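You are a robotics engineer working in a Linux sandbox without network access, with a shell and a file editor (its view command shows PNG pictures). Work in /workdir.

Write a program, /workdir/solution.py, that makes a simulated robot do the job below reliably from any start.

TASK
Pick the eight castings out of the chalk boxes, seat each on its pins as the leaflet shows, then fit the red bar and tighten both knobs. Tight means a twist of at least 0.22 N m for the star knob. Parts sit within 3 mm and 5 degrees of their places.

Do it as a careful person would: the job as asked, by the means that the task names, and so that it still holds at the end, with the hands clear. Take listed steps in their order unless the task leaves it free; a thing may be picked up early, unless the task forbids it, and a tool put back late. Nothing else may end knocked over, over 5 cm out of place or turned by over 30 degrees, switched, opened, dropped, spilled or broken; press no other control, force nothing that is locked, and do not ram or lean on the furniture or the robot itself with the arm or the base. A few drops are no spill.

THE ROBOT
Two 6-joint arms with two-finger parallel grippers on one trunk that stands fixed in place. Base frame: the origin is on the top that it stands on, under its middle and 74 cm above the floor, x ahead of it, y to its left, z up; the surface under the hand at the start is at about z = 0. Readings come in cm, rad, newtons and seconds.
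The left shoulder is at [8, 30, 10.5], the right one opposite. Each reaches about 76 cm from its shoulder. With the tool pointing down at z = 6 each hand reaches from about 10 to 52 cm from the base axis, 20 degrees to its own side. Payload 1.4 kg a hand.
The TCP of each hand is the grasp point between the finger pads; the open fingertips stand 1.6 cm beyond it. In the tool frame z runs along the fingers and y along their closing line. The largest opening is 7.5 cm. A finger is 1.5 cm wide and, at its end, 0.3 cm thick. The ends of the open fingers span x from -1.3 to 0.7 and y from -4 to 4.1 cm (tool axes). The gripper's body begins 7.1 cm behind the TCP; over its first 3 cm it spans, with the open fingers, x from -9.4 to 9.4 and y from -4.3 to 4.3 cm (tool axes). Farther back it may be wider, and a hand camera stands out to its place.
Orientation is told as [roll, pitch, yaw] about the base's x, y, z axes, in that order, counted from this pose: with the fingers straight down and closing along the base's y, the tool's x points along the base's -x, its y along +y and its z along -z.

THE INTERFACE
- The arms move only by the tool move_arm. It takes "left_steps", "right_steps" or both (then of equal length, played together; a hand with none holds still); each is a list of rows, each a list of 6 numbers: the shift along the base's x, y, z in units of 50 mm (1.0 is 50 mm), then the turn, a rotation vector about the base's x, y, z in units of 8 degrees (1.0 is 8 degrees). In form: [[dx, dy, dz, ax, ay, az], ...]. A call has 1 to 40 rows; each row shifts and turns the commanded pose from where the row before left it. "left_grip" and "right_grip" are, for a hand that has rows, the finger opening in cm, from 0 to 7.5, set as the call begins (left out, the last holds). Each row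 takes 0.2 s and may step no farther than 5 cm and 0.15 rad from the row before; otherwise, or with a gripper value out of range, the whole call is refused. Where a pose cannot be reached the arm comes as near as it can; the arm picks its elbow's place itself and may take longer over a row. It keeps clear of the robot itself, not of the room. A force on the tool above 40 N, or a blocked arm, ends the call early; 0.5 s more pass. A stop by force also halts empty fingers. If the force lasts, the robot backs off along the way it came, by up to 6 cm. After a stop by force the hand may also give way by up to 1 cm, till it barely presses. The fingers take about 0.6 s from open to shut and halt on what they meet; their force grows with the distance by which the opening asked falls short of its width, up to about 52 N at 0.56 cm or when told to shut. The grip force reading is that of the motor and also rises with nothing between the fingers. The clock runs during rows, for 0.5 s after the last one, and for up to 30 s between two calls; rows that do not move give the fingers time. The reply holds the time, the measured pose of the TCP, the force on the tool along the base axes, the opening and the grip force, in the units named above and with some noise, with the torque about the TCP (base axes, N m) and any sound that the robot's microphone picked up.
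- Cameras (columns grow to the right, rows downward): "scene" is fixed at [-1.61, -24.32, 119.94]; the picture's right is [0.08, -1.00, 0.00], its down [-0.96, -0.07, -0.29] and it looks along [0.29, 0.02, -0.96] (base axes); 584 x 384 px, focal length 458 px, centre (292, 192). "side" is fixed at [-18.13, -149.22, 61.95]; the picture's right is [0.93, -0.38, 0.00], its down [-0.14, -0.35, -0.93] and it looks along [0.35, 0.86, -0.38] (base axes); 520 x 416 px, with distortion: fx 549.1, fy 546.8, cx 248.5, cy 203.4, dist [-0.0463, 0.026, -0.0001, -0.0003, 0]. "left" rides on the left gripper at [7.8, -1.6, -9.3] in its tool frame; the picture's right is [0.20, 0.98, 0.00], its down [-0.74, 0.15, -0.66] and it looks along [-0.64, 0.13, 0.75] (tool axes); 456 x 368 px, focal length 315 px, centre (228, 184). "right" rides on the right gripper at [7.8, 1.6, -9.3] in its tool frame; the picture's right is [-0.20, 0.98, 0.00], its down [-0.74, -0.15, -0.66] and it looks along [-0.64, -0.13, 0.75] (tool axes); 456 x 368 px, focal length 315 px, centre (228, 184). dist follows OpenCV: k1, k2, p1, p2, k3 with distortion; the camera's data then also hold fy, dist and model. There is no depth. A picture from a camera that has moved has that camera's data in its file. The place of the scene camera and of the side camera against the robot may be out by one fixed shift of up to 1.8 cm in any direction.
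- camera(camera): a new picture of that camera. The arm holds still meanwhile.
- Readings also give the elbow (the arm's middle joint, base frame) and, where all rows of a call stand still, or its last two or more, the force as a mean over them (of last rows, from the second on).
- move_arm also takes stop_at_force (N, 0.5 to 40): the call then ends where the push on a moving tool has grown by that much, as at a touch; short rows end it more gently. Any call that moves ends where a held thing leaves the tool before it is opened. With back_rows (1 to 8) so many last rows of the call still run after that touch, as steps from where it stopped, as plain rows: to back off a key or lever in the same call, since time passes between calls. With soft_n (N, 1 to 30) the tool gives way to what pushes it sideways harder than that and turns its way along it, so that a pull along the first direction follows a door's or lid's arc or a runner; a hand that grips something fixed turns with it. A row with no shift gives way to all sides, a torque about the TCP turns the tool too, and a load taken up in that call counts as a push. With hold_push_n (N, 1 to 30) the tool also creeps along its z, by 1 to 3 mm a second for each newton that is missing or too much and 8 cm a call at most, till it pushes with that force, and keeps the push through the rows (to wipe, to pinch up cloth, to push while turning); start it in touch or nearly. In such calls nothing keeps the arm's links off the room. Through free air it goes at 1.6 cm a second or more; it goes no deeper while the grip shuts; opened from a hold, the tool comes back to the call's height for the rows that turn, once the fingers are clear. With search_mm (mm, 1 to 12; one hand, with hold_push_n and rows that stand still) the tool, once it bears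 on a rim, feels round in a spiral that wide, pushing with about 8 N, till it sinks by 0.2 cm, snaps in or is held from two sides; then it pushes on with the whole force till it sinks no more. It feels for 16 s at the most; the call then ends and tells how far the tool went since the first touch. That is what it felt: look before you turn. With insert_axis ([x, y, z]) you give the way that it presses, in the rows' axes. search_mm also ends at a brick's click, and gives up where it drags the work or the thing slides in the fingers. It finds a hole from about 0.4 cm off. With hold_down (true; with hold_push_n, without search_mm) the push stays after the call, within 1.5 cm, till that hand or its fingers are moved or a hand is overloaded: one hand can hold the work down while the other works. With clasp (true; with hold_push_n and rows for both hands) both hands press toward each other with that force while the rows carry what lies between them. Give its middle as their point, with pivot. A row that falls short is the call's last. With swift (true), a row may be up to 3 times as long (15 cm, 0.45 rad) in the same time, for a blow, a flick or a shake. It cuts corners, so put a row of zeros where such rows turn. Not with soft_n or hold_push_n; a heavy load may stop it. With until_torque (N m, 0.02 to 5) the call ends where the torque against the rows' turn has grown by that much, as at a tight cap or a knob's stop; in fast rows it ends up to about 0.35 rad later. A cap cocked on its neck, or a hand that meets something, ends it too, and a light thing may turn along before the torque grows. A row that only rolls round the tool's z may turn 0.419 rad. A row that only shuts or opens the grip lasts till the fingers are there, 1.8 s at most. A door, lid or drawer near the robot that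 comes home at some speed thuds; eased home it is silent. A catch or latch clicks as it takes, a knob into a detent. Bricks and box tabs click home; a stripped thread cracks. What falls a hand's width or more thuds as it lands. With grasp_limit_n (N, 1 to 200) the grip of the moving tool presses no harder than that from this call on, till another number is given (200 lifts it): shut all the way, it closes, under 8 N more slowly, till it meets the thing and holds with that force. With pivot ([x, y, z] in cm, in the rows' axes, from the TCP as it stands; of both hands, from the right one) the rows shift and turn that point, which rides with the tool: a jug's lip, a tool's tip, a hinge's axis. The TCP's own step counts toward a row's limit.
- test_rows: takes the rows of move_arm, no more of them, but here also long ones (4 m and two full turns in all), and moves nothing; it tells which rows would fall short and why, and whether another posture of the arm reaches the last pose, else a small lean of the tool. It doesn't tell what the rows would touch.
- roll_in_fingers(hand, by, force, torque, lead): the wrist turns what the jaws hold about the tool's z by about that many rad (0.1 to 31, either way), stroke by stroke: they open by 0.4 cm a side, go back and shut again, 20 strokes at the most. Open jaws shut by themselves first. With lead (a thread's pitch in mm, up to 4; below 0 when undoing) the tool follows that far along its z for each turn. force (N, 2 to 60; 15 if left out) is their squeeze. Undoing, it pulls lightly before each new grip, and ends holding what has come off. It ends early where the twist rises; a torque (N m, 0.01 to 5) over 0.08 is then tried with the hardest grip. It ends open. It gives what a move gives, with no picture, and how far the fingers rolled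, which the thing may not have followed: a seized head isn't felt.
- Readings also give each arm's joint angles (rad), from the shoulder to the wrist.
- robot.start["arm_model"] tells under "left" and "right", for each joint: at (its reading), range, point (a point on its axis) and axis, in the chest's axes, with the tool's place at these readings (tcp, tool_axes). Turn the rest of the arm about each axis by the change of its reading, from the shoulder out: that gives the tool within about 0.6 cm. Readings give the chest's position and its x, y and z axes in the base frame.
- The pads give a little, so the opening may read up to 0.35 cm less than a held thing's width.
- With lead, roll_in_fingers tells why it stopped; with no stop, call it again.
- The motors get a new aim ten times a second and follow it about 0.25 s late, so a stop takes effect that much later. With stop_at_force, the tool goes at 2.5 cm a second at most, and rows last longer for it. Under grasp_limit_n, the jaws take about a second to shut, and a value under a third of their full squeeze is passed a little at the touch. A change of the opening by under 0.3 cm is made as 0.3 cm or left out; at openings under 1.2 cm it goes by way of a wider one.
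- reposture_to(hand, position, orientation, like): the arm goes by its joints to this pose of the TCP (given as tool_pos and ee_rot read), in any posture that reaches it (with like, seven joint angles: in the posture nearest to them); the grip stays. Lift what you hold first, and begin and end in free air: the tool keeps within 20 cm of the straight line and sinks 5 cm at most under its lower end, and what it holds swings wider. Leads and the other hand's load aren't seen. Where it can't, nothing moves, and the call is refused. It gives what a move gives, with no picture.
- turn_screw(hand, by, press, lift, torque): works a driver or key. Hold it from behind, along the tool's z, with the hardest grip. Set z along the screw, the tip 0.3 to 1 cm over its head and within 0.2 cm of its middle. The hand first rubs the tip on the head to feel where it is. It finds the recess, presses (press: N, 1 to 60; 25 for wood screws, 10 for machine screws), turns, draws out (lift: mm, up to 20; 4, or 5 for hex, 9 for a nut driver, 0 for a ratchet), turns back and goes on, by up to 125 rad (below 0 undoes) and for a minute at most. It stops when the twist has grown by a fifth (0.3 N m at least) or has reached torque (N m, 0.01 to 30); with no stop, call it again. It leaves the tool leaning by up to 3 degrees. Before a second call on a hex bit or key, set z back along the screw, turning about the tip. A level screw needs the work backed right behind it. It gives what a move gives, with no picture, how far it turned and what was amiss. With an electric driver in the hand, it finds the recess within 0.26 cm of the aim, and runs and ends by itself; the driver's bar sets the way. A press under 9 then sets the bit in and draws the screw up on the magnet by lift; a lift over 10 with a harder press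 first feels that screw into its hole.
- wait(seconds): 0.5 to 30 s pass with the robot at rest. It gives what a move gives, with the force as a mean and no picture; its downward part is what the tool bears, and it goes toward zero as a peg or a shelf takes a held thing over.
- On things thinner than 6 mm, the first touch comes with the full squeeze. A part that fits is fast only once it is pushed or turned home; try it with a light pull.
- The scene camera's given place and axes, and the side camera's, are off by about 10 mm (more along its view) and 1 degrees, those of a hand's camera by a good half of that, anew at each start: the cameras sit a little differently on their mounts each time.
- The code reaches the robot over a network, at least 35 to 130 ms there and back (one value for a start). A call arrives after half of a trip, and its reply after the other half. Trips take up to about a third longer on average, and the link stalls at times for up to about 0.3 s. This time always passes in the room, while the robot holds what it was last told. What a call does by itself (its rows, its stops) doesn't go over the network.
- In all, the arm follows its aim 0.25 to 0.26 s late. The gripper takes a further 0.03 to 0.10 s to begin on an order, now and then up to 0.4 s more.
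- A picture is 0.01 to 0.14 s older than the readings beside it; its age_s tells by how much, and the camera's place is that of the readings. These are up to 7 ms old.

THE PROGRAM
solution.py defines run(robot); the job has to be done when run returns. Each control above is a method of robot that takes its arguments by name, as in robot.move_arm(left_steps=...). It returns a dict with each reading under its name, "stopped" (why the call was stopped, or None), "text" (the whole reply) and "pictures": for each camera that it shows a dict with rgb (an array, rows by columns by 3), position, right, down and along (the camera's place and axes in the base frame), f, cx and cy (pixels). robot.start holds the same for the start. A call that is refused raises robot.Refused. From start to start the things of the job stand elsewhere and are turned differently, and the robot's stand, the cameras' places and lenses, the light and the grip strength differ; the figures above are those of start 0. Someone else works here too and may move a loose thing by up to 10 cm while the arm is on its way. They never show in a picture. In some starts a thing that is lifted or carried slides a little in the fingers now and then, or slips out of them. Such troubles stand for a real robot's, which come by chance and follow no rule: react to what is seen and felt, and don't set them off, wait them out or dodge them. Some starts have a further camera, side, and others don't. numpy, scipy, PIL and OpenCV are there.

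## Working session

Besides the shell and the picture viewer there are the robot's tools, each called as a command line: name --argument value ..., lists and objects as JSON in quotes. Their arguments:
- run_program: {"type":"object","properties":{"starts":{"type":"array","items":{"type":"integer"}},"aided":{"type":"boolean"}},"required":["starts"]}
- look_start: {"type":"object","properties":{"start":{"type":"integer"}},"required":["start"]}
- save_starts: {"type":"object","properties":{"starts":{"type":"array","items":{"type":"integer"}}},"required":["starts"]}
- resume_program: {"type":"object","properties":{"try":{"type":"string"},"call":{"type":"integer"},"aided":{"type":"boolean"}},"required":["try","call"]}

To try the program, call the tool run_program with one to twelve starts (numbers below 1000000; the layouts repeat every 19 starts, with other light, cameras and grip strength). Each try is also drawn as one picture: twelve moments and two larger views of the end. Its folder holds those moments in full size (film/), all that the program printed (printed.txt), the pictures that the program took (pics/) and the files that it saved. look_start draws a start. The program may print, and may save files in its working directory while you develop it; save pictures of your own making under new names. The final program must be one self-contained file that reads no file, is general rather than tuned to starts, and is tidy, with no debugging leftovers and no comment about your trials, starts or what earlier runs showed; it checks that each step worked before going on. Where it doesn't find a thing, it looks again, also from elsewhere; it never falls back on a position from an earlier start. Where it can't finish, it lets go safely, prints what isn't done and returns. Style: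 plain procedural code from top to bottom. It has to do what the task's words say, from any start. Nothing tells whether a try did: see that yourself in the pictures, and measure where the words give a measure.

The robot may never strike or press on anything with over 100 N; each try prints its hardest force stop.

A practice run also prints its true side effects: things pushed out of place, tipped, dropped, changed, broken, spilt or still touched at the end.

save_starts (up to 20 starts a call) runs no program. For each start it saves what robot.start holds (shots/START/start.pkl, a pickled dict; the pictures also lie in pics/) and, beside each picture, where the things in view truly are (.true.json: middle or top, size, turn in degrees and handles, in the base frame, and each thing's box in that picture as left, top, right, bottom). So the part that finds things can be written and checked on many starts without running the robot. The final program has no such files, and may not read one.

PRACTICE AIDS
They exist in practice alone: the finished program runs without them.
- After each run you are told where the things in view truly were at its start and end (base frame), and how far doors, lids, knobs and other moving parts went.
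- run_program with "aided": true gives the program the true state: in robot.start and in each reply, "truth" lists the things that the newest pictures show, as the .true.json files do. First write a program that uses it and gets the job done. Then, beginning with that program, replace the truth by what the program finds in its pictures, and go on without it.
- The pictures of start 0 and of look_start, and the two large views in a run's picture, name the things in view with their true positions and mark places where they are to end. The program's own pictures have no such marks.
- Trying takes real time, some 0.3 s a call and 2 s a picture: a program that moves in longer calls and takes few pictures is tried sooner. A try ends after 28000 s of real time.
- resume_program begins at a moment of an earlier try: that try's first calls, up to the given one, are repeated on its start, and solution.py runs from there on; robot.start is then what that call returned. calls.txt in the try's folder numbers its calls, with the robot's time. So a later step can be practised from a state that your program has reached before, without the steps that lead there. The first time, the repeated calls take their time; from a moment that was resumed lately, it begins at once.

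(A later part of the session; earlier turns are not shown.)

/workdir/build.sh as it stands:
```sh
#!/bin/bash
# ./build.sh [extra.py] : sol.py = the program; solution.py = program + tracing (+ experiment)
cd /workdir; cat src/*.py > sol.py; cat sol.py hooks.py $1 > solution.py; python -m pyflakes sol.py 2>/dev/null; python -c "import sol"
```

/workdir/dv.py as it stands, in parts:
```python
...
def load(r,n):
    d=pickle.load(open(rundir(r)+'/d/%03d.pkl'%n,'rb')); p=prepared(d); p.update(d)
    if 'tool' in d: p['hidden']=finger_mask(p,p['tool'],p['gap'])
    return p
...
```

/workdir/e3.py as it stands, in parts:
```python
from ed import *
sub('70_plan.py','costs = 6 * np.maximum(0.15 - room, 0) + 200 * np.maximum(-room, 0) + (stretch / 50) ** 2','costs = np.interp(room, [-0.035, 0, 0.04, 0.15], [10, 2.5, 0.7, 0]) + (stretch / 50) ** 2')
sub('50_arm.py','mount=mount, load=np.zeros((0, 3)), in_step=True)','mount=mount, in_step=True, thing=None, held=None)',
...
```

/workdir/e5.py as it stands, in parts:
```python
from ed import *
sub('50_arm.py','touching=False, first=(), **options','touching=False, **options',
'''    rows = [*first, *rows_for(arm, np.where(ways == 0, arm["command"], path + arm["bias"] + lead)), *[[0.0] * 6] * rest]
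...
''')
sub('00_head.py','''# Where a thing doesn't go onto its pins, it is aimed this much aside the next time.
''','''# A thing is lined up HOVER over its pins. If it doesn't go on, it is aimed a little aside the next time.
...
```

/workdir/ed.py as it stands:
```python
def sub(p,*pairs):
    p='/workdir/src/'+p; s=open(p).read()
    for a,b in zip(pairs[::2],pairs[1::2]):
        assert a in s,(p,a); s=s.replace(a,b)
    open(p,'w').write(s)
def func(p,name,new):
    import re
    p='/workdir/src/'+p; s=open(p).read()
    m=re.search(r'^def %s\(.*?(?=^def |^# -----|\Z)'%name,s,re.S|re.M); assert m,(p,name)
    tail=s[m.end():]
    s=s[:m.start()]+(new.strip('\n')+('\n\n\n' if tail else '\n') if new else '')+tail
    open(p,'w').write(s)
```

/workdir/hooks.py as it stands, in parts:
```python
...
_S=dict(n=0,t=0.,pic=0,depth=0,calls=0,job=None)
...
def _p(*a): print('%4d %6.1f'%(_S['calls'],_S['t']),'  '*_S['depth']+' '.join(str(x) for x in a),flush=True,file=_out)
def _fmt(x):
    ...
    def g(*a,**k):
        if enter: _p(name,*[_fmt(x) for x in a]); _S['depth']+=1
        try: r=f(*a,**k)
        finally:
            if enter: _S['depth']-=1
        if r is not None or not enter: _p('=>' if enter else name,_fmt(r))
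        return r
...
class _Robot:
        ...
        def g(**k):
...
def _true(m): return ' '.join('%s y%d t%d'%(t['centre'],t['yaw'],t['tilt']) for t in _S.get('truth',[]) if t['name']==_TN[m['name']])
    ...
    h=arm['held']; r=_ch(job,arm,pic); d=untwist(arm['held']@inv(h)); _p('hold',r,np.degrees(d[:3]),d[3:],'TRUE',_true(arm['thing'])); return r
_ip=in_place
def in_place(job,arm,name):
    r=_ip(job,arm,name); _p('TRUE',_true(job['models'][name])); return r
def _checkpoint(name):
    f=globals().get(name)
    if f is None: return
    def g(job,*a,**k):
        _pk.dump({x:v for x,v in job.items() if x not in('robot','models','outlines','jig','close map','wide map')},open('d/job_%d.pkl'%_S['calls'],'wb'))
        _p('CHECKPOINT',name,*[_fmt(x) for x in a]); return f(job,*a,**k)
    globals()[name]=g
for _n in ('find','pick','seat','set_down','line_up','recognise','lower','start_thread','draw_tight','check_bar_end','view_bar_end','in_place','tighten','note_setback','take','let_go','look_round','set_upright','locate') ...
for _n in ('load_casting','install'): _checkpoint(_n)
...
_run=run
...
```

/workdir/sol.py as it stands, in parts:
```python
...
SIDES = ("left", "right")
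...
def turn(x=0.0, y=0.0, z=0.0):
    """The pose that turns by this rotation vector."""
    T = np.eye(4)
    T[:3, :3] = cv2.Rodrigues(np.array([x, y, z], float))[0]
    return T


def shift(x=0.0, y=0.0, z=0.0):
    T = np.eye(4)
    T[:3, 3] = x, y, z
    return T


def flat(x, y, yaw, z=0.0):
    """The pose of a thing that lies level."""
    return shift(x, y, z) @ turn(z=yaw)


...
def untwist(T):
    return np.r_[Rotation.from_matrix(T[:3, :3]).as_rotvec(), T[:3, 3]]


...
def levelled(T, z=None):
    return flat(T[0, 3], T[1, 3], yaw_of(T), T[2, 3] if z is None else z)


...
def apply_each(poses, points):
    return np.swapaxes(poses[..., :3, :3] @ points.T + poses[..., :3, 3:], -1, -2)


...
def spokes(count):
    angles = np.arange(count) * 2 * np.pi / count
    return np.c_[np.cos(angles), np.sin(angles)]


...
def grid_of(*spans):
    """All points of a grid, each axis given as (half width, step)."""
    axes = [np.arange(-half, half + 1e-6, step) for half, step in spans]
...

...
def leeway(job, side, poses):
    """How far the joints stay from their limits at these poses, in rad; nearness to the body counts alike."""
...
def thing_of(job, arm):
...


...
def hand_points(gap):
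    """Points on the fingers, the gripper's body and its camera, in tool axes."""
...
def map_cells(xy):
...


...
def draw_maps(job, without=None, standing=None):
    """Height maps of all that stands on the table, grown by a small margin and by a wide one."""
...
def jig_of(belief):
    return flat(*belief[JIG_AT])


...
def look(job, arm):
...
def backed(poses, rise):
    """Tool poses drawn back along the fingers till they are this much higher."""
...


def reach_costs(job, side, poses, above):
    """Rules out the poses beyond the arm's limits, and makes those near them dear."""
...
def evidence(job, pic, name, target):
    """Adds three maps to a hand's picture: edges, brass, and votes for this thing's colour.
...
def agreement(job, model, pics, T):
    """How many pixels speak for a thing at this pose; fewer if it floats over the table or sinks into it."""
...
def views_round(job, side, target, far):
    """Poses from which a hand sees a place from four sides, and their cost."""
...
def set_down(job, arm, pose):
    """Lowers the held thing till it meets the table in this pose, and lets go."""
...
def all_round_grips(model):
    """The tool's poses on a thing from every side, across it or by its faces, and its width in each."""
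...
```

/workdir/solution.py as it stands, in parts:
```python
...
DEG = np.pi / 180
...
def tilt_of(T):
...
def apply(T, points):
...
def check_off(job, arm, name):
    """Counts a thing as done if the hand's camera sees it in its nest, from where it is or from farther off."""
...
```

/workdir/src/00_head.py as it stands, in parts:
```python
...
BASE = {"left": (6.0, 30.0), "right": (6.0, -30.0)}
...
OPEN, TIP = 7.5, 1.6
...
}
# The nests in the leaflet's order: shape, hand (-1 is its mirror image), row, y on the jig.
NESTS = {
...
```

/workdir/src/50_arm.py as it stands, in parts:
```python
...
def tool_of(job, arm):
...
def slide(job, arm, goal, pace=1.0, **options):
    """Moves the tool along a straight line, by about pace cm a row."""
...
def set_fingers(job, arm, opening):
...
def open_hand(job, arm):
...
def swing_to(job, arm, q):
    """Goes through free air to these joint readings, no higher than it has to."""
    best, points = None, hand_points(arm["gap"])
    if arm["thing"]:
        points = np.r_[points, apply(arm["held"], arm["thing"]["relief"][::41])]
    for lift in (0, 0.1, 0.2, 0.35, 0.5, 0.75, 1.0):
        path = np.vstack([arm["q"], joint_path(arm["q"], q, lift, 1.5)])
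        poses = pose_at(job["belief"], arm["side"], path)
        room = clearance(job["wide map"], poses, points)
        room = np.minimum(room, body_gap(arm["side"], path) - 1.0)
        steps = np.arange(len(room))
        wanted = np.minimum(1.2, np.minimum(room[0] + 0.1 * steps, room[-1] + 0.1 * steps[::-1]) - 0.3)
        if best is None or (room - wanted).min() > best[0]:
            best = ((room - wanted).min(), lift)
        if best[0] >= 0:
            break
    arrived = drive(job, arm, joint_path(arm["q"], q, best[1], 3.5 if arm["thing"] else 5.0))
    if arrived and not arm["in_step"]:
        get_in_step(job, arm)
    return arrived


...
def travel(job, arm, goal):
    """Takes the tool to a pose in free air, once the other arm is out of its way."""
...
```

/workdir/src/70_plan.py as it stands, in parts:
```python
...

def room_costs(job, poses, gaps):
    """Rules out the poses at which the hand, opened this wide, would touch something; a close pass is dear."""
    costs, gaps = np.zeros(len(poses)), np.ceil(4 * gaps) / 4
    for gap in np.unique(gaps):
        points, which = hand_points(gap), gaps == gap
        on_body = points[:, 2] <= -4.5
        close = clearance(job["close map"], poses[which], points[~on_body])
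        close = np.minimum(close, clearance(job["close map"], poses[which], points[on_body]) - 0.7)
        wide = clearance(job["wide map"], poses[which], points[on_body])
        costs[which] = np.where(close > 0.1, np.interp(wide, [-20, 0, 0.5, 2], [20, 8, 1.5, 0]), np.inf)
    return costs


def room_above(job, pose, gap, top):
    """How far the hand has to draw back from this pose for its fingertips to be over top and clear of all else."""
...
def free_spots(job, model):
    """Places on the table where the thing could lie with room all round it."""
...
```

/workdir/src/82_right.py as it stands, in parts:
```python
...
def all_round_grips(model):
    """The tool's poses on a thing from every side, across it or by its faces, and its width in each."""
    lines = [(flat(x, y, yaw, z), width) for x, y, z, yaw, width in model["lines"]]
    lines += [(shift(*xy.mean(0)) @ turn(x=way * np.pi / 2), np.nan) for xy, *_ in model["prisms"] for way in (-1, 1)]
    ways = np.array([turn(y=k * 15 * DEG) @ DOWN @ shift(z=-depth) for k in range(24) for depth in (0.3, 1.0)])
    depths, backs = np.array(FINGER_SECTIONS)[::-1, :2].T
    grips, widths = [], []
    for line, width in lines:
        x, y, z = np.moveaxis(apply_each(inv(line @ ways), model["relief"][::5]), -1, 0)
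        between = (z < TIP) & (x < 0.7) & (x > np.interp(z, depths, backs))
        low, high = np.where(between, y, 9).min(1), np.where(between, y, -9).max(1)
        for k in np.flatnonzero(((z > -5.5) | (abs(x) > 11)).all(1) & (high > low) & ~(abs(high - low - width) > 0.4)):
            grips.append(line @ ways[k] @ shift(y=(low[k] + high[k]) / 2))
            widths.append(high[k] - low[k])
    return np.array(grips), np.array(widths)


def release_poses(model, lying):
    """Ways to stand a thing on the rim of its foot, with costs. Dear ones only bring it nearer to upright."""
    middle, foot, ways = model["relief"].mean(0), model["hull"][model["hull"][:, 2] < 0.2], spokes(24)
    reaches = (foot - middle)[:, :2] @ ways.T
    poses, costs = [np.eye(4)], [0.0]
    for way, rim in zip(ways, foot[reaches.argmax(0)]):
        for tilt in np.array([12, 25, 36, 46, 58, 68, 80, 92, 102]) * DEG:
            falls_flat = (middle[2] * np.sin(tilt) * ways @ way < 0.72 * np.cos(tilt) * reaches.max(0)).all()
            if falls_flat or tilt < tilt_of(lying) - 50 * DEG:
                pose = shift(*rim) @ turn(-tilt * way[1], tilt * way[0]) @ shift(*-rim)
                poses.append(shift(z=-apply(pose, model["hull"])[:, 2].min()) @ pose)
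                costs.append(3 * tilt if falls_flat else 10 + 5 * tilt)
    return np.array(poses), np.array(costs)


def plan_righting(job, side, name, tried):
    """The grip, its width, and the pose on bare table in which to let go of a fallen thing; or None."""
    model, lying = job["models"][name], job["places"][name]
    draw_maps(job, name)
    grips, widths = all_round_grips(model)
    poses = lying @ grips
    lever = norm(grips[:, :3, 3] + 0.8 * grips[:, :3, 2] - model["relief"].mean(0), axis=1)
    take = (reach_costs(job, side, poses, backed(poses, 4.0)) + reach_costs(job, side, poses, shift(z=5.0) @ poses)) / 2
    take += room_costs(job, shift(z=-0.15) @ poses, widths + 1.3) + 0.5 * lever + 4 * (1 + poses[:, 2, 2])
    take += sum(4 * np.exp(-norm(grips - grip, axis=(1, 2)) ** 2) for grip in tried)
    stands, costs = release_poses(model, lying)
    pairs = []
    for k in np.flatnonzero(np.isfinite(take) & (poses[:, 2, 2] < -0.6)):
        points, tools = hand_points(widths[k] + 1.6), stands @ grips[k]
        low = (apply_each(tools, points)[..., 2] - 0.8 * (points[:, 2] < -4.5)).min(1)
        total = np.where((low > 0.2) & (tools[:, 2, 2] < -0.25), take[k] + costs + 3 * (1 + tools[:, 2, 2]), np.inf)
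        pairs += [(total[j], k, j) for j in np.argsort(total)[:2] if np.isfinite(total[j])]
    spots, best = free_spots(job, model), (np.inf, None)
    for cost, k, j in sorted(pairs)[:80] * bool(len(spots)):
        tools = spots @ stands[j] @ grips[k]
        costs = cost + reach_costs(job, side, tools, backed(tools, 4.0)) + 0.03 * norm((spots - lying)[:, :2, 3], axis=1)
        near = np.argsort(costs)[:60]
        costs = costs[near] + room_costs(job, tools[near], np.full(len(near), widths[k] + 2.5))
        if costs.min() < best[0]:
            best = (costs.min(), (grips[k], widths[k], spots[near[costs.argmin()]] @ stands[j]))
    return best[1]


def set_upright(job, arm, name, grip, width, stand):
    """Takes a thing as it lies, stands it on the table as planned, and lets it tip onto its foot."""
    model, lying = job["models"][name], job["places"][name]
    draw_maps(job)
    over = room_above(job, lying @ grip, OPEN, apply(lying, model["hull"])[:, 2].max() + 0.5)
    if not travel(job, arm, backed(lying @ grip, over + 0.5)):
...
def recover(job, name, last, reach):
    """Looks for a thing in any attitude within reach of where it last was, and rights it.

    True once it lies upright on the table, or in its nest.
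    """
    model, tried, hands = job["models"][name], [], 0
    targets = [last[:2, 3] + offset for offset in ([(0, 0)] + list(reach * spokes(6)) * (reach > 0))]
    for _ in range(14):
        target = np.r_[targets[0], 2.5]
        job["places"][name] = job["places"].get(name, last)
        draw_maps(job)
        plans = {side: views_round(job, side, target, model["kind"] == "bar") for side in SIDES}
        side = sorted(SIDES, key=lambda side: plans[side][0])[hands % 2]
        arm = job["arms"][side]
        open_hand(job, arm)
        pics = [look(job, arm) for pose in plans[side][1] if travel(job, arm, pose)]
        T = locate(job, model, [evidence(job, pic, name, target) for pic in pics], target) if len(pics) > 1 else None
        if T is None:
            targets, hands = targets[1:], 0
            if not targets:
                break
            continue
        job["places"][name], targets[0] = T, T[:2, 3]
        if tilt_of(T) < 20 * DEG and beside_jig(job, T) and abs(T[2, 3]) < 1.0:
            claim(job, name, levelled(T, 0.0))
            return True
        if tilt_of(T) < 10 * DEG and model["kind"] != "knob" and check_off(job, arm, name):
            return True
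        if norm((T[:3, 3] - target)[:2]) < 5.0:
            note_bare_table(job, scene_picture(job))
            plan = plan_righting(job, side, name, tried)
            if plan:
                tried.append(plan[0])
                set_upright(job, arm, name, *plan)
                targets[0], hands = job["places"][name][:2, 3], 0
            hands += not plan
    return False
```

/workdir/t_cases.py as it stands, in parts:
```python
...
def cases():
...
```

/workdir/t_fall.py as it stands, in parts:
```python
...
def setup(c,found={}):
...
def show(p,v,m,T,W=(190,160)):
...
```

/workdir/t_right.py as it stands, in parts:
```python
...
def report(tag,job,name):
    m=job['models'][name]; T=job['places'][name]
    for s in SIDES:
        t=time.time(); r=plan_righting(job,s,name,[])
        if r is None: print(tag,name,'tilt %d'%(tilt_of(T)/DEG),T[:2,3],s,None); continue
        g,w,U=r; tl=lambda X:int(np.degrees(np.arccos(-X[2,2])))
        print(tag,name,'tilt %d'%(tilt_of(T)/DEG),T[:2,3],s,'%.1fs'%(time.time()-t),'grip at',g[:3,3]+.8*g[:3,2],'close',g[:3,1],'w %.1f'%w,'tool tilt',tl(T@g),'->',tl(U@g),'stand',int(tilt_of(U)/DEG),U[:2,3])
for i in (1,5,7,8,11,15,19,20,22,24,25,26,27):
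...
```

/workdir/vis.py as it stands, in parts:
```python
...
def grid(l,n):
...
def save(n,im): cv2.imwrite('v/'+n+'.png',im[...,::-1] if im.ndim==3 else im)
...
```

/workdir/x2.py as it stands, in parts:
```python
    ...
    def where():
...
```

```bash
cd /workdir && python - <<'E'
s=open('hooks.py').read()
s=s.replace("_ip=in_place\ndef in_place(job,arm,name):","_ip=check_off\ndef check_off(job,arm,name):")
s=s.replace("'in_place','tighten'","'check_off','tighten'").replace("'look_round','set_upright','locate')","'recover','set_upright','locate','plan_righting')")
s=s.replace("def _checkpoint(name):","""_lc=locate
def locate(job,model,pics,target):
    r=_lc(job,model,pics,target); _p('pics',[p.get('n') for p in pics],'found',None if r is None else (apply(r,(model['relief'].max(0)+model['relief'].min(0))/2),int(tilt_of(r)/DEG)),'TRUE',_true(model))
    with open('d/located.pkl','ab') as o: _pk.dump(dict(name=model['name'],pics=[p.get('n') for p in pics],T=r,target=target,places=dict(job['places']),done=set(job['done']),belief=job['belief'].copy(),leaflet=job['leaflet'],bare=job['bare'].copy(),truth=_S.get('truth'),call=_S['calls']),o)
    return r
def _checkpoint(name):""")
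open('hooks.py','w').write(s)
E
./build.sh && python -c "
import os; os.chdir('/tmp'); exec(open('/workdir/solution.py').read())" && echo ok; cat t_cases.py; time python t_right.py
```

```text
ok
from dv import *
def cases():
    out=[]
    for s in (31,32,33,34):
        for c in pickle.load(open(rundir('12_%d'%s)+'/d/cases.pkl','rb')): out.append(dict(c,run='12_%d'%s))
    return out
if __name__=='__main__':
    C=cases(); ims=[]
    a,b=int(sys.argv[1]),int(sys.argv[2])
    for i,c in list(enumerate(C))[a:b]:
        row=[]
        for n in c['pics'][:4]:
            p=load(c['run'],n); u=project(p,np.eye(4),np.r_[c['at'][:2,3],2.])
            im=cv2.getRectSubPix(p['rgb'],(200,170),tuple(map(float,u))); cv2.putText(im,'%d %s'%(i,c['name'][:14]),(2,12),0,.4,(255,255,0)); row.append(im)
        ims+=row+[row[0]*0]*(4-len(row))
    save('a',grid(ims,8)); print(len(C))
1 far caliper bracket tilt 86 [ 30.3  -24.67] left None
1 far caliper bracket tilt 86 [ 30.3  -24.67] right 0.4s grip at [0.45 0.77 0.75] close [0. 0. 1.] w 1.5 tool tilt 14 -> 55 stand 36 [ 27.81 -23.29]
5 red bar tilt 24 [33.07 27.38] left None
5 red bar tilt 24 [33.07 27.38] right None
7 drop link tilt 84 [29.2   1.13] left 0.2s grip at [-4.   0.2  1. ] close [0. 0. 1.] w 2.0 tool tilt 6 -> 55 stand 36 [ 19.   -12.48]
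7 drop link tilt 84 [29.2   1.13] right None
8 far steering arm tilt 86 [ 55.08 -34.28] left None
8 far steering arm tilt 86 [ 55.08 -34.28] right 0.4s grip at [-2.31 -0.73  1.  ] close [ 0.  0. -1.] w 2.0 tool tilt 17 -> 53 stand 36 [ 40.29 -33.5 ]
11 left knob tilt 52 [29.44 15.57] left None
11 left knob tilt 52 [29.44 15.57] right None
15 wishbone tilt 90 [ 34.4  -17.34] left None
15 wishbone tilt 90 [ 34.4  -17.34] right 0.2s grip at [-5.2  0.2  1. ] close [ 0.  0. -1.] w 2.0 tool tilt 14 -> 55 stand 36 [31.56  3.33]
19 right knob tilt 178 [ 32.94 -25.17] left None
19 right knob tilt 178 [ 32.94 -25.17] right 0.2s grip at [ 0.04 -0.09  0.53] close [-0.97 -0.26  0.  ] w 1.6 tool tilt 30 -> 47 stand 102 [ 19.87 -48.  ]
20 red bar tilt 27 [ 38.32 -22.73] left None
20 red bar tilt 27 [ 38.32 -22.73] right 0.2s grip at [-0.1   0.    1.97] close [0. 1. 0.] w 1.2 tool tilt 39 -> 30 stand 0 [ 25. -48.]
22 far hub carrier tilt 31 [ 28.01 -11.99] left None
22 far hub carrier tilt 31 [ 28.01 -11.99] right 0.2s grip at [0.22 0.75 0.87] close [-0.57 -0.82  0.  ] w 4.2 tool tilt 15 -> 18 stand 11 [13.  -8.9]
24 far caliper bracket tilt 2 [26.62  0.39] left None
24 far caliper bracket tilt 2 [26.62  0.39] right None
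25 near steering arm tilt 89 [35.66 40.  ] left 0.6s grip at [-0.6   0.38  1.  ] close [0. 0. 1.] w 2.0 tool tilt 3 -> 55 stand 36 [33.86 39.54]
25 near steering arm tilt 89 [35.66 40.  ] right None
26 near caliper bracket tilt 178 [30.8  39.32] left 0.2s grip at [-4.14 -1.1   0.51] close [-0.37  0.93  0.  ] w 2.2 tool tilt 13 -> 73 stand 92 [27.74 40.74]
26 near caliper bracket tilt 178 [30.8  39.32] right None
27 left knob tilt 178 [34.6  -5.16] left 0.2s grip at [-0.1  -0.1   0.56] close [ 0.87 -0.5   0.  ] w 1.5 tool tilt 44 -> 42 stand 92 [21.49 17.49]
27 left knob tilt 178 [34.6  -5.16] right None
syn drop link tilt 180 [ 38. -36.] left None
syn drop link tilt 180 [ 38. -36.] right 0.2s grip at [0.1  0.   0.53] close [-0. -1.  0.] w 1.7 tool tilt 29 -> 58 stand 92 [ 35.47 -41.5 ]
syn drop link tilt 90 [ 38. -36.] left None
syn drop link tilt 90 [ 38. -36.] right 0.4s grip at [0.14 0.2  0.75] close [ 0.  0. -1.] w 1.5 tool tilt 0 -> 45 stand 46 [ 37.77 -36.  ]
syn wishbone tilt 180 [ 38. -36.] left None
syn wishbone tilt 180 [ 38. -36.] right 0.3s grip at [-0.5   0.02  0.53] close [-0. -1.  0.] w 3.8 tool tilt 29 -> 48 stand 102 [ 38.13 -31.8 ]
syn wishbone tilt 90 [ 38. -36.] left None
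syn wishbone tilt 90 [ 38. -36.] right 0.5s grip at [-1.3   0.4   0.75] close [ 0.  0. -1.] w 1.5 tool tilt 0 -> 54 stand 36 [ 37.14 -36.52]
syn far steering arm tilt 180 [ 38. -36.] left None
syn far steering arm tilt 180 [ 38. -36.] right 0.3s grip at [-0.57 -0.85  0.53] close [ 0.24 -0.97  0.  ] w 2.3 tool tilt 30 -> 58 stand 92 [ 37.   -42.03]
syn far steering arm tilt 90 [ 38. -36.] left None
syn far steering arm tilt 90 [ 38. -36.] right 0.5s grip at [-0.47 -0.67  1.  ] close [ 0.  0. -1.] w 2.0 tool tilt 0 -> 51 stand 46 [ 36.7  -37.12]
syn far hub carrier tilt 180 [ 38. -36.] left None
syn far hub carrier tilt 180 [ 38. -36.] right 0.4s grip at [0.02 0.76 0.53] close [0.26 0.97 0.  ] w 4.3 tool tilt 30 -> 58 stand 91 [ 39.75 -31.25]
syn far hub carrier tilt 90 [ 38. -36.] left None
syn far hub carrier tilt 90 [ 38. -36.] right 0.6s grip at [0.13 1.   1.  ] close [ 0.  0. -1.] w 2.0 tool tilt 0 -> 54 stand 36 [ 37.34 -36.34]
syn far caliper bracket tilt 180 [ 38. -36.] left None
syn far caliper bracket tilt 180 [ 38. -36.] right 0.3s grip at [-0.89 -0.57  0.53] close [0.17 0.98 0.  ] w 4.7 tool tilt 30 -> 58 stand 91 [ 39.74 -31.26]
syn far caliper bracket tilt 90 [ 38. -36.] left None
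syn far caliper bracket tilt 90 [ 38. -36.] right 0.6s grip at [0.4  0.47 0.75] close [ 0.  0. -1.] w 1.5 tool tilt 0 -> 54 stand 36 [ 37.4 -36.4]
syn left knob tilt 180 [ 38. -36.] left None
syn left knob tilt 180 [ 38. -36.] right 0.5s grip at [-0.1  -0.1   0.56] close [ 0.87 -0.5   0.  ] w 1.5 tool tilt 45 -> 42 stand 92 [ 37.19 -35.3 ]
syn left knob tilt 59 [ 38. -36.] left None
syn left knob tilt 59 [ 38. -36.] right 0.2s grip at [-0.03  0.14  2.24] close [0.97 0.26 0.  ] w 3.7 tool tilt 18 -> 33 stand 11 [ 37. -36.]
syn red bar tilt 180 [ 38. -36.] left None
syn red bar tilt 180 [ 38. -36.] right 0.2s grip at [0.13 0.   0.88] close [-0. -1.  0.] w 4.4 tool tilt 15 -> 72 stand 92 [ 35.39 -59.19]
syn red bar tilt 143 [ 38. -36.] left None
syn red bar tilt 143 [ 38. -36.] right None
real	0m15.676s
user	0m22.582s
sys	0m0.432s
```

```bash
cd /workdir && cat > t_r2.py <<'E'
from t_fall import *
C=cases(); found=pickle.load(open('found.pkl','rb'))
for i in (5,11,24):
    c=C[i]; job,pics=setup(c,{c['run']:{C[j]['name']:T for j,T in found.items() if j<i and C[j]['run']==c['run']}}); name=c['name']; job['places'][name]=lying=found[i]
    model=job['models'][name]; draw_maps(job,name); grips,widths=all_round_grips(model); poses=lying@grips
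    print(i,name,inv(jig_of(job['belief']))@lying)
    for side in SIDES:
        reach=(reach_costs(job, side, poses, backed(poses, 4.0)) + reach_costs(job, side, poses, shift(z=5.0) @ poses)) / 2
        ok=np.flatnonzero(np.isfinite(reach)&(poses[:,2,2]<-.6)); rows=[]
        for k in ok:
            pts=hand_points(widths[k]+1.0); w=apply(poses[k],pts); cl=map_cells(w[:,:2]); d=w[:,2]-job['close map'][cl[:,0],cl[:,1]]
            rows.append(((d<0).sum(),d.min(),k))
        print(side,len(grips),len(ok),[(int(n),round(float(d),1),round(float(widths[k]),1),np.round(grips[k][:3,3]+.8*grips[k][:3,2],1).tolist(),int(np.degrees(np.arccos(-poses[k][2,2])))) for n,d,k in sorted(rows)[:6]])
E
python t_r2.py; cat > t_show.py <<'E'
from t_fall import *
C=cases(); found=pickle.load(open('found.pkl','rb')); ims=[]
for i in map(int,sys.argv[1:]):
    c=C[i]; job,pics=setup(c); m=job['models'][c['name']]
    ims+=[show(evidence(job,p,c['name'],c['at'][:3,3]),None,m,found[i],(300,240)) for p in pics]
save('a',grid(ims,4))
E
python t_show.py 5 11 24
```

```text
5 red bar [[ 0.4  -0.83  0.4   4.07]
 [ 0.91  0.39 -0.1   1.38]
 [-0.07  0.4   0.91  1.89]
 [ 0.    0.    0.    1.  ]]
left 82 1 [(4, -0.2, 4.4, [0.1, -0.0, -0.1], 25)]
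right 82 0 []
11 left knob [[ 0.36  0.93  0.01 -3.81]
 [-0.56  0.21  0.8   1.76]
 [ 0.74 -0.29  0.6   0.54]
 [ 0.    0.    0.    1.  ]]
left 2184 203 [(0, 0.0, 2.6, [1.0, 0.4, 1.4], 42), (0, 0.0, 2.6, [1.1, 0.4, 1.4], 51), (0, 0.3, 2.6, [0.8, -1.4, 1.4], 51), (0, 0.4, 2.6, [0.8, -1.3, 1.4], 42), (0, 0.5, 2.6, [1.5, -0.2, 1.4], 51), (0, 0.5, 2.6, [1.5, -0.1, 1.4], 42)]
right 2184 166 [(0, 0.0, 2.6, [1.0, 0.4, 1.4], 42), (0, 0.0, 2.6, [1.1, 0.4, 1.4], 51), (0, 0.1, 2.6, [0.9, 0.2, 1.4], 37), (0, 0.1, 2.6, [0.9, 0.1, 1.4], 37), (0, 0.1, 2.6, [0.9, 0.1, 1.4], 37), (0, 0.3, 2.6, [0.8, -1.4, 1.4], 51)]
24 far caliper bracket [[-0.27 -0.96 -0.05 -5.34]
 [ 0.96 -0.27 -0.01  5.11]
 [-0.   -0.05  1.   -0.03]
 [ 0.    0.    0.    1.  ]]
left 1106 52 [(3, -1.4, 4.6, [-0.7, -0.6, 0.8], 45), (4, -0.1, 4.7, [-0.8, -0.6, 0.9], 15), (4, -0.1, 2.2, [-4.0, 1.1, 0.9], 14), (4, -0.1, 2.2, [-4.0, 1.1, 0.9], 13), (5, -0.8, 4.6, [-0.7, -0.6, 0.9], 30), (5, -0.7, 2.2, [4.7, 1.0, 0.9], 14)]
right 1106 63 [(4, -1.0, 4.5, [-0.8, -0.7, 0.9], 2), (4, -0.2, 2.2, [-4.1, 1.1, 0.9], 16), (5, -1.1, 4.6, [-0.8, -0.6, 0.9], 2), (5, -0.7, 2.2, [4.7, 1.0, 0.9], 14), (5, -0.3, 2.7, [4.6, 1.2, 0.9], 13), (5, -0.3, 2.2, [4.8, 1.0, 0.9], 16)]
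```

View /workdir/v/a.png

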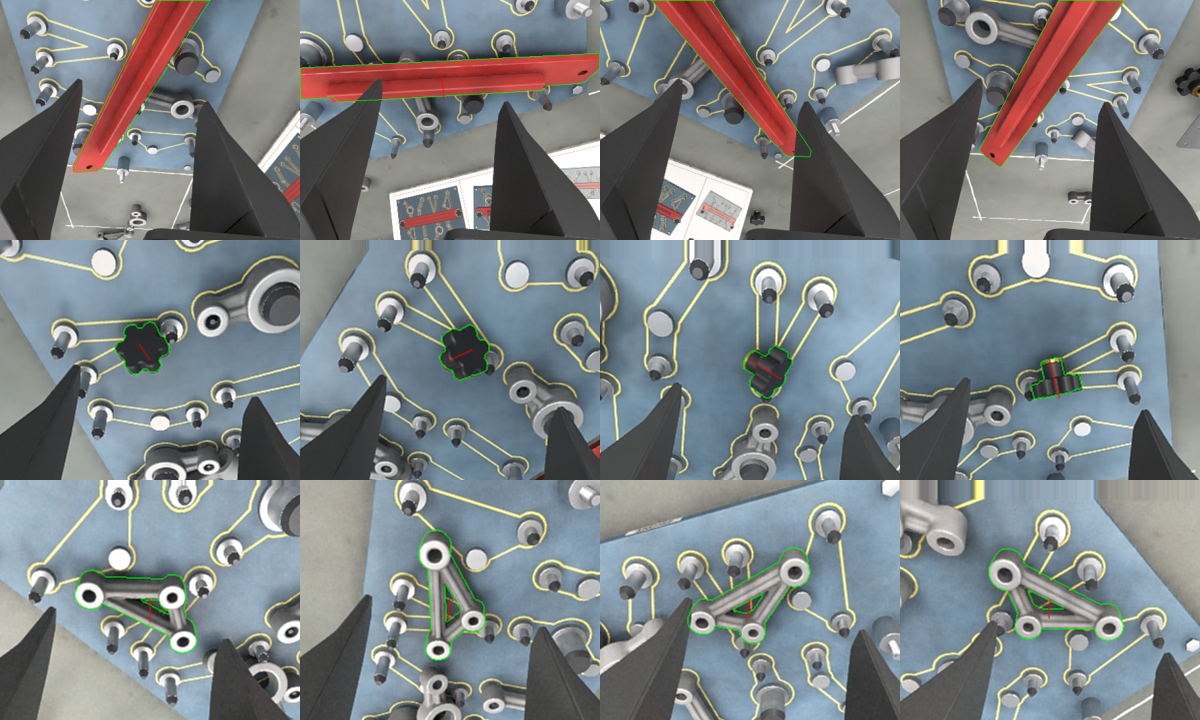

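```bash
cd /workdir && python - <<'E'
from ed import *
func('50_arm.py','clearance','''
def heights_over(heights, poses, points):
    """For each pose, how high each of these points of the tool is over what stands below it."""
    world = apply_each(poses, points)
    cells = map_cells(world[..., :2])
    return world[..., 2] - heights[cells[..., 0], cells[..., 1]]


def clearance(heights, poses, points):
    return heights_over(heights, poses, points).min(1)
''')
func('70_plan.py','room_costs','''
def room_costs(job, poses, gaps, grazes=0):
    """Rules out the poses at which the hand, opened this wide, would touch something; a close pass is dear.

    So many points of the fingers may graze something, at a cost.
    """
    costs, gaps = np.zeros(len(poses)), np.ceil(4 * gaps) / 4
    for gap in np.unique(gaps):
        points, which = hand_points(gap), gaps == gap
        on_body = points[:, 2] <= -4.5
        close = heights_over(job["close map"], poses[which], points)
        count = (close[:, ~on_body] <= 0.1).sum(1)
        wide = clearance(job["wide map"], poses[which], points[on_body])
        costs[which] = np.where((count <= grazes) & (close[:, on_body].min(1) > 0.8),
                                np.interp(wide, [-20, 0, 0.5, 2], [20, 8, 1.5, 0]) + 1.5 * count, np.inf)
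    return costs
''')
func('82_right.py','release_poses','''
def release_poses(model, lying):
    """Ways to stand a thing on the table, with costs.

    From the cheap ones it tips onto its foot. Dearer ones bring it nearer to upright, and the last keeps it as it lies.
    """
    middle, foot, ways = model["relief"].mean(0), model["hull"][model["hull"][:, 2] < 0.2], spokes(24)
    reaches = (foot - middle)[:, :2] @ ways.T
    poses, costs = [np.eye(4)], [0.0]
    for way, reach in zip(ways, reaches.max(0)):
        for tilt in np.array([12, 25, 36, 46, 58, 68, 80, 92, 102]) * DEG:
            falls_flat = (middle[2] * np.sin(tilt) * ways @ way < 0.72 * np.cos(tilt) * reaches.max(0)).all()
            if falls_flat or tilt < tilt_of(lying) - 50 * DEG:
                poses.append(turn(-tilt * way[1], tilt * way[0]))
                costs.append(3 * tilt if falls_flat else 6 + 3 * tilt + 3 * reach)
    poses = np.array(poses + [lying])
    poses[:, :3, 3] -= apply_each(poses, middle[None])[:, 0]
    poses[:, 2, 3] -= apply_each(poses, model["hull"])[..., 2].min(1)
    return poses, np.array(costs + [30.0])
''')
func('82_right.py','plan_righting','''
def plan_righting(job, side, name, tried):
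    """How to take a fallen thing and where to let go of it, or None. The jaws may come askew and square it up."""
    model, lying = job["models"][name], job["places"][name]
    draw_maps(job, name)
    grips, widths = all_round_grips(model)
    skews = np.array([shift(z=0.8) @ turn(x, 0, z) @ shift(z=-0.8) for x, z in SKEWS])
    picks = np.argwhere((lying @ grips[:, None] @ skews)[..., 2, 2] < -0.6)
    grips, widths, skews = grips[picks[:, 0]], widths[picks[:, 0]], skews[picks[:, 1]]
    poses, askew = lying @ grips @ skews, picks[:, 1] > 0
    lever = norm(grips[:, :3, 3] + 0.8 * grips[:, :3, 2] - model["relief"].mean(0), axis=1)
    take = sum(reach_costs(job, side, poses, above) for above in (backed(poses, 4.0), shift(z=5.0) @ poses)) / 2
    take += room_costs(job, poses, widths + 1.2 + 0.5 * askew, 6) + 0.5 * lever + 4 * (1 + poses[:, 2, 2]) + 5 * askew
    take += sum(4 * np.exp(-norm(grips - grip, axis=(1, 2)) ** 2) for grip in tried)
    stands, costs = release_poses(model, lying)
    pairs = []
    for k in np.argsort(take)[:600]:
        points, tools = hand_points(widths[k] + 1.6), stands @ grips[k]
        low = (apply_each(tools, points)[..., 2] - 0.8 * (points[:, 2] < -4.5)).min(1)
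        total = np.where((low > 0.2) & (tools[:, 2, 2] < -0.25), take[k] + costs + 3 * (1 + tools[:, 2, 2]), np.inf)
        pairs += [(total[j], k, j) for j in np.argsort(total)[:2] if np.isfinite(total[j])]
    spots, best = free_spots(job, model), (np.inf, None)
    way = 0.03 * norm((spots - lying)[:, :2, 3], axis=1) + 0.1 * abs(norm(spots[:, :2, 3] - BASE[side], axis=1) - 36)
    for cost, k, j in sorted(pairs)[:80] * bool(len(spots)):
        tools = spots @ stands[j] @ grips[k]
        costs = cost + way + reach_costs(job, side, tools, backed(tools, 4.0))
        near = np.argsort(costs)[:60]
        costs = costs[near] + room_costs(job, tools[near], np.full(len(near), widths[k] + 2.5))
        if costs.min() < best[0]:
            best = costs.min(), dict(side=side, grip=grips[k], skew=skews[k], width=widths[k], cost=costs.min(),
                                     stand=spots[near[costs.argmin()]] @ stands[j])
    return best[1]
''')
func('82_right.py','set_upright','''
def set_upright(job, name, plan):
    """Takes a thing as it lies, stands it on the table as planned, and lets it tip onto its foot."""
    model, lying, arm = job["models"][name], job["places"][name], job["arms"][plan["side"]]
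    on_thing = plan["grip"] @ plan["skew"]
    open_hand(job, arm)
    draw_maps(job)
    over = room_above(job, lying @ on_thing, OPEN, apply(lying, model["hull"])[:, 2].max() + 0.5)
    if not travel(job, arm, backed(lying @ on_thing, over + 0.5)):
        return
    pic = evidence(job, look(job, arm), name, lying[:3, 3])
    lying = max((shift(*xy) @ lying for xy in grid_of((1.05, 0.15), (1.05, 0.15))),
                key=lambda T: agreement(job, model, [pic], T) - 30 * norm(T - lying))
    job["places"][name] = tool_of(job, arm) @ arm["mount"] @ inv(pic["pose"]) @ lying
    set_fingers(job, arm, min(OPEN, plan["width"] + 1.6))
    slide(job, arm, backed(job["places"][name] @ on_thing, over), 0.8)
    if take(job, arm, name, on_thing, plan["width"], over):
        slide(job, arm, shift(z=5.0) @ tool_of(job, arm), 0.8)
        arm["held"] = plan["skew"] @ arm["held"]
        set_down(job, arm, plan["stand"])
''')
sub('82_right.py','''            plan = plan_righting(job, side, name, tried)
            if plan:
                tried.append(plan[0])
                set_upright(job, arm, name, *plan)
                targets[0], hands = job["places"][name][:2, 3], 0
            hands += not plan
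''','''            plans = [plan for plan in (plan_righting(job, side, name, tried) for side in SIDES) if plan]
            if not plans:
                break
            plan = min(plans, key=lambda plan: plan["cost"])
            tried.append(plan["grip"])
            set_upright(job, name, plan)
            targets[0] = job["places"][name][:2, 3]
''','model, tried, hands = job["models"][name], [], 0','model, tried = job["models"][name], []',
'''        plans = {side: views_round(job, side, target, model["kind"] == "bar") for side in SIDES}
        side = sorted(SIDES, key=lambda side: plans[side][0])[hands % 2]
''','''        views = {side: views_round(job, side, target, model["kind"] == "bar") for side in SIDES}
        side = min(SIDES, key=lambda side: views[side][0])
''','plans[side][1] if','views[side][1] if','''            targets, hands = targets[1:], 0
''','''            targets = targets[1:]
''','for depth in (0.3, 1.0)]','for depth in (-0.3, 0.3, 1.0)]')
sub('00_head.py','''# The nests in''','''# A fallen thing may be met with the jaws turned by this much about their x and z.
SKEWS = np.array([(0, 0), (20, 0), (-20, 0), (0, 15), (0, -15)]) * DEG
# The nests in''')
s=open('t_right.py').read()
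s=s.replace("g,w,U=r;","g,w,U=r['grip'],r['width'],r['stand'];").replace("'tool tilt',tl(T@g)","'skew',int(np.degrees(norm(untwist(r['skew'])[:3]))),'cost %.1f'%r['cost'],'tilt',tl(T@g@r['skew'])").replace("if r is None: print(tag,name,'tilt %d'%(tilt_of(T)/DEG),T[:2,3],s,None); continue","if r is None: continue")
open('t_right.py','w').write(s)
E
./build.sh && python t_right.py
```

```text
1 far caliper bracket tilt 86 [ 30.3  -24.67] right 0.9s grip at [0.45 0.77 0.75] close [0. 0. 1.] w 1.5 skew 0 cost 4.8 tilt 14 -> 55 stand 36 [ 39.51 -21.19]
5 red bar tilt 24 [33.07 27.38] left 0.5s grip at [-0.  -0.   0.6] close [-0. -1.  0.] w 4.4 skew 20 cost 7.5 tilt 5 -> 11 stand 11 [31.17 54.08]
7 drop link tilt 84 [29.2   1.13] left 0.8s grip at [-4.05  0.19  1.  ] close [ 0.  0. -1.] w 2.0 skew 0 cost 7.9 tilt 18 -> 54 stand 36 [39.41 41.49]
7 drop link tilt 84 [29.2   1.13] right 0.7s grip at [-4.05  0.19  1.  ] close [ 0.  0. -1.] w 2.0 skew 0 cost 7.2 tilt 18 -> 55 stand 36 [ 39.21 -18.26]
8 far steering arm tilt 86 [ 55.08 -34.28] right 1.0s grip at [-1.81 -1.22  1.  ] close [ 0.  0. -1.] w 2.0 skew 0 cost 6.4 tilt 17 -> 53 stand 36 [ 39.95 -41.4 ]
11 left knob tilt 52 [29.44 15.57] left 1.1s grip at [ 0.07 -0.07  2.27] close [0.71 0.71 0.  ] w 3.7 skew 0 cost 5.6 tilt 27 -> 29 stand 0 [40. 39.]
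11 left knob tilt 52 [29.44 15.57] right 0.8s grip at [ 1.55 -0.1   2.11] close [0. 0. 1.] w 1.1 skew 0 cost 34.5 tilt 37 -> 37 stand 52 [11.48  5.53]
15 wishbone tilt 90 [ 34.4  -17.34] left 0.7s grip at [2.5  1.97 1.  ] close [0. 0. 1.] w 2.0 skew 0 cost 10.1 tilt 44 -> 54 stand 36 [30.7   3.81]
15 wishbone tilt 90 [ 34.4  -17.34] right 0.9s grip at [-5.2  0.2  1. ] close [ 0.  0. -1.] w 2.0 skew 0 cost 7.4 tilt 14 -> 55 stand 36 [27.03  0.24]
19 right knob tilt 178 [ 32.94 -25.17] left 0.7s grip at [-0.03  0.14  0.56] close [-0.97 -0.26  0.  ] w 1.6 skew 14 cost 32.6 tilt 44 -> 32 stand 102 [26.09 -0.  ]
19 right knob tilt 178 [ 32.94 -25.17] right 1.2s grip at [ 0.04 -0.09  0.53] close [-0.97 -0.26  0.  ] w 1.6 skew 0 cost 19.1 tilt 30 -> 47 stand 102 [ 35.35 -48.95]
20 red bar tilt 27 [ 38.32 -22.73] right 0.4s grip at [-0.1   0.    1.97] close [0. 1. 0.] w 1.2 skew 0 cost 4.0 tilt 39 -> 30 stand 0 [ 33.94 -53.99]
22 far hub carrier tilt 31 [ 28.01 -11.99] left 0.9s grip at [0.14 0.74 0.89] close [0.71 0.71 0.  ] w 4.3 skew 20 cost 8.0 tilt 17 -> 2 stand 11 [13.53 -5.91]
22 far hub carrier tilt 31 [ 28.01 -11.99] right 1.0s grip at [0.22 0.75 0.87] close [-0.57 -0.82  0.  ] w 4.2 skew 0 cost 3.1 tilt 15 -> 18 stand 11 [ 39.64 -29.63]
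24 far caliper bracket tilt 2 [26.62  0.39] left 0.8s grip at [-0.76 -0.57  0.89] close [ 0.17 -0.98  0.  ] w 4.7 skew 0 cost 12.1 tilt 15 -> 3 stand 11 [13.05 -3.03]
24 far caliper bracket tilt 2 [26.62  0.39] right 0.6s grip at [-0.76 -0.57  0.89] close [ 0.17 -0.98  0.  ] w 4.7 skew 14 cost 17.1 tilt 15 -> 3 stand 12 [12.9   6.04]
25 near steering arm tilt 89 [35.66 40.  ] left 0.9s grip at [-0.6   0.38  1.  ] close [0. 0. 1.] w 2.0 skew 0 cost 4.6 tilt 3 -> 55 stand 36 [39.63 41.76]
26 near caliper bracket tilt 178 [30.8  39.32] left 1.1s grip at [-4.19 -1.12  0.53] close [-0.37  0.93  0.  ] w 2.2 skew 0 cost 24.1 tilt 28 -> 55 stand 102 [39.17 42.  ]
27 left knob tilt 178 [34.6  -5.16] left 1.5s grip at [ 0.06 -0.08  0.53] close [-0.87 -0.5   0.  ] w 1.5 skew 0 cost 23.1 tilt 28 -> 48 stand 102 [38.16 21.5 ]
27 left knob tilt 178 [34.6  -5.16] right 1.4s grip at [-0.05 -0.09  0.53] close [-0.71  0.71  0.  ] w 1.5 skew 0 cost 22.4 tilt 29 -> 48 stand 102 [13.   4.1]
syn drop link tilt 180 [ 38. -36.] right 1.1s grip at [ 4.19 -0.16  0.53] close [-0.64 -0.77  0.  ] w 3.0 skew 0 cost 23.6 tilt 30 -> 54 stand 102 [ 40.03 -35.02]
syn drop link tilt 90 [ 38. -36.] right 1.0s grip at [0.14 0.2  0.75] close [ 0.  0. -1.] w 1.5 skew 0 cost 4.7 tilt 0 -> 45 stand 46 [ 39.31 -36.51]
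syn wishbone tilt 180 [ 38. -36.] right 1.4s grip at [-5.52 -0.24  0.56] close [ 0.5  -0.87  0.  ] w 2.3 skew 0 cost 10.9 tilt 45 -> 66 stand 68 [ 40.04 -36.66]
syn wishbone tilt 90 [ 38. -36.] right 1.2s grip at [-1.02 -0.16  0.75] close [ 0.  0. -1.] w 1.5 skew 0 cost 4.4 tilt 14 -> 54 stand 36 [ 40.24 -35.03]
syn far steering arm tilt 180 [ 38. -36.] right 1.4s grip at [-4.17 -1.15  0.56] close [ 0.5  -0.87  0.  ] w 2.4 skew 0 cost 10.9 tilt 45 -> 66 stand 68 [ 39.35 -36.47]
syn far steering arm tilt 90 [ 38. -36.] right 1.2s grip at [-0.47 -0.67  1.  ] close [ 0.  0. -1.] w 2.0 skew 0 cost 5.1 tilt 0 -> 51 stand 46 [ 40.  -35.4]
syn far hub carrier tilt 180 [ 38. -36.] right 1.4s grip at [0.11 0.52 0.56] close [ 0.42 -0.91  0.  ] w 4.6 skew 0 cost 23.2 tilt 45 -> 37 stand 102 [ 39.91 -36.84]
syn far hub carrier tilt 90 [ 38. -36.] right 1.3s grip at [0.13 1.   1.  ] close [ 0.  0. -1.] w 2.0 skew 0 cost 4.6 tilt 0 -> 54 stand 36 [ 39.85 -35.85]
syn far caliper bracket tilt 180 [ 38. -36.] right 1.4s grip at [-4.22  1.14  0.56] close [-0.37 -0.93  0.  ] w 2.2 skew 0 cost 11.2 tilt 45 -> 67 stand 68 [ 39.57 -33.69]
syn far caliper bracket tilt 90 [ 38. -36.] right 1.4s grip at [0.4  0.47 0.75] close [ 0.  0. -1.] w 1.5 skew 0 cost 4.4 tilt 0 -> 54 stand 36 [ 39.59 -38.85]
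syn left knob tilt 180 [ 38. -36.] right 1.8s grip at [-0.1  -0.1   0.56] close [ 0.87 -0.5   0.  ] w 1.5 skew 0 cost 17.6 tilt 45 -> 32 stand 102 [ 38.65 -37.35]
syn left knob tilt 59 [ 38. -36.] right 1.3s grip at [-0.03  0.14  2.24] close [0.97 0.26 0.  ] w 3.7 skew 0 cost 2.9 tilt 18 -> 33 stand 11 [ 39.6 -36. ]
syn red bar tilt 180 [ 38. -36.] right 0.5s grip at [0.  0.  0.9] close [-0. -1.  0.] w 4.4 skew 0 cost 31.3 tilt 0 -> 0 stand 180 [ 39.94 -38.99]
syn red bar tilt 143 [ 38. -36.] right 0.3s grip at [-0.05  0.    0.21] close [-0. -1.  0.] w 4.4 skew 20 cost 66.8 tilt 21 -> 75 stand 92 [ 39.81 -38.43]
```

```bash
cd /workdir && python - <<'E'
from ed import *
sub('82_right.py','6 + 3 * tilt + 3 * reach','3 + 6 * tilt + 3 * reach')
E
cat > x4.py <<'E'
def experiment(robot):
    global seat
    start=int(_os.getcwd().split('start')[-1])
    if not 100<=start<200: return _run(robot)
    rng=np.random.default_rng(start); real=seat; seen=set()
    def dropping(job,arm,turned):
        m=arm['thing']; name=m['name']
        if name in seen or rng.random()>.42: seen.add(name); return real(job,arm,turned)
        seen.add(name); on_jig=rng.random()<.5; spots=free_spots(job,m); goal=None
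        for k in range(3000):
            if on_jig: T=jig_of(job['belief'])@m['nest']@flat(rng.normal()*3,rng.normal()*3,turned+rng.normal()*.4); tilt=rng.uniform(0,25)*(name!='red bar'); h=rng.uniform(5.5,8)
            elif len(spots): T=spots[rng.integers(len(spots))]; tilt=rng.uniform(65,110 if k<1500 else 90)*(name!='red bar') if k<2500 else 0; h=rng.uniform(2,4)
            else: break
            a=np.pi/2*(rng.random()<.3)+np.pi*rng.integers(2)+rng.normal()*.2
            T=T@turn(np.cos(a)*tilt*DEG,np.sin(a)*tilt*DEG); T=shift(z=h-apply(T,m['hull'])[:,2].min())@T
            G=(T@inv(arm['held']))[None]
            if (on_jig or abs(T[1,3]-job['belief'][1])<45) and leeway(job,arm['side'],G)[0]>.03 and clearance(job['wide map'],G,hand_points(OPEN))[0]>1.5 and G[0,2,2]<-.05: goal=G[0]; break
        if goal is None: return real(job,arm,turned)
        travel(job,arm,shift(z=2)@goal); slide(job,arm,goal)
        if not arm['thing']: return False
        at=thing_of(job,arm); arm['thing']=None; set_fingers(job,arm,OPEN); slide(job,arm,shift(z=1)@backed(goal,4.2),.8)
        job['places'][name]=levelled(at,0.); job['fallen'].add(name); _p('DROPPED',name,'jig' if on_jig else 'table',_fmt(at))
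        return False
    seat=dropping
    _run(robot)
E
./build.sh x4.py
```

```text
(no output)
```

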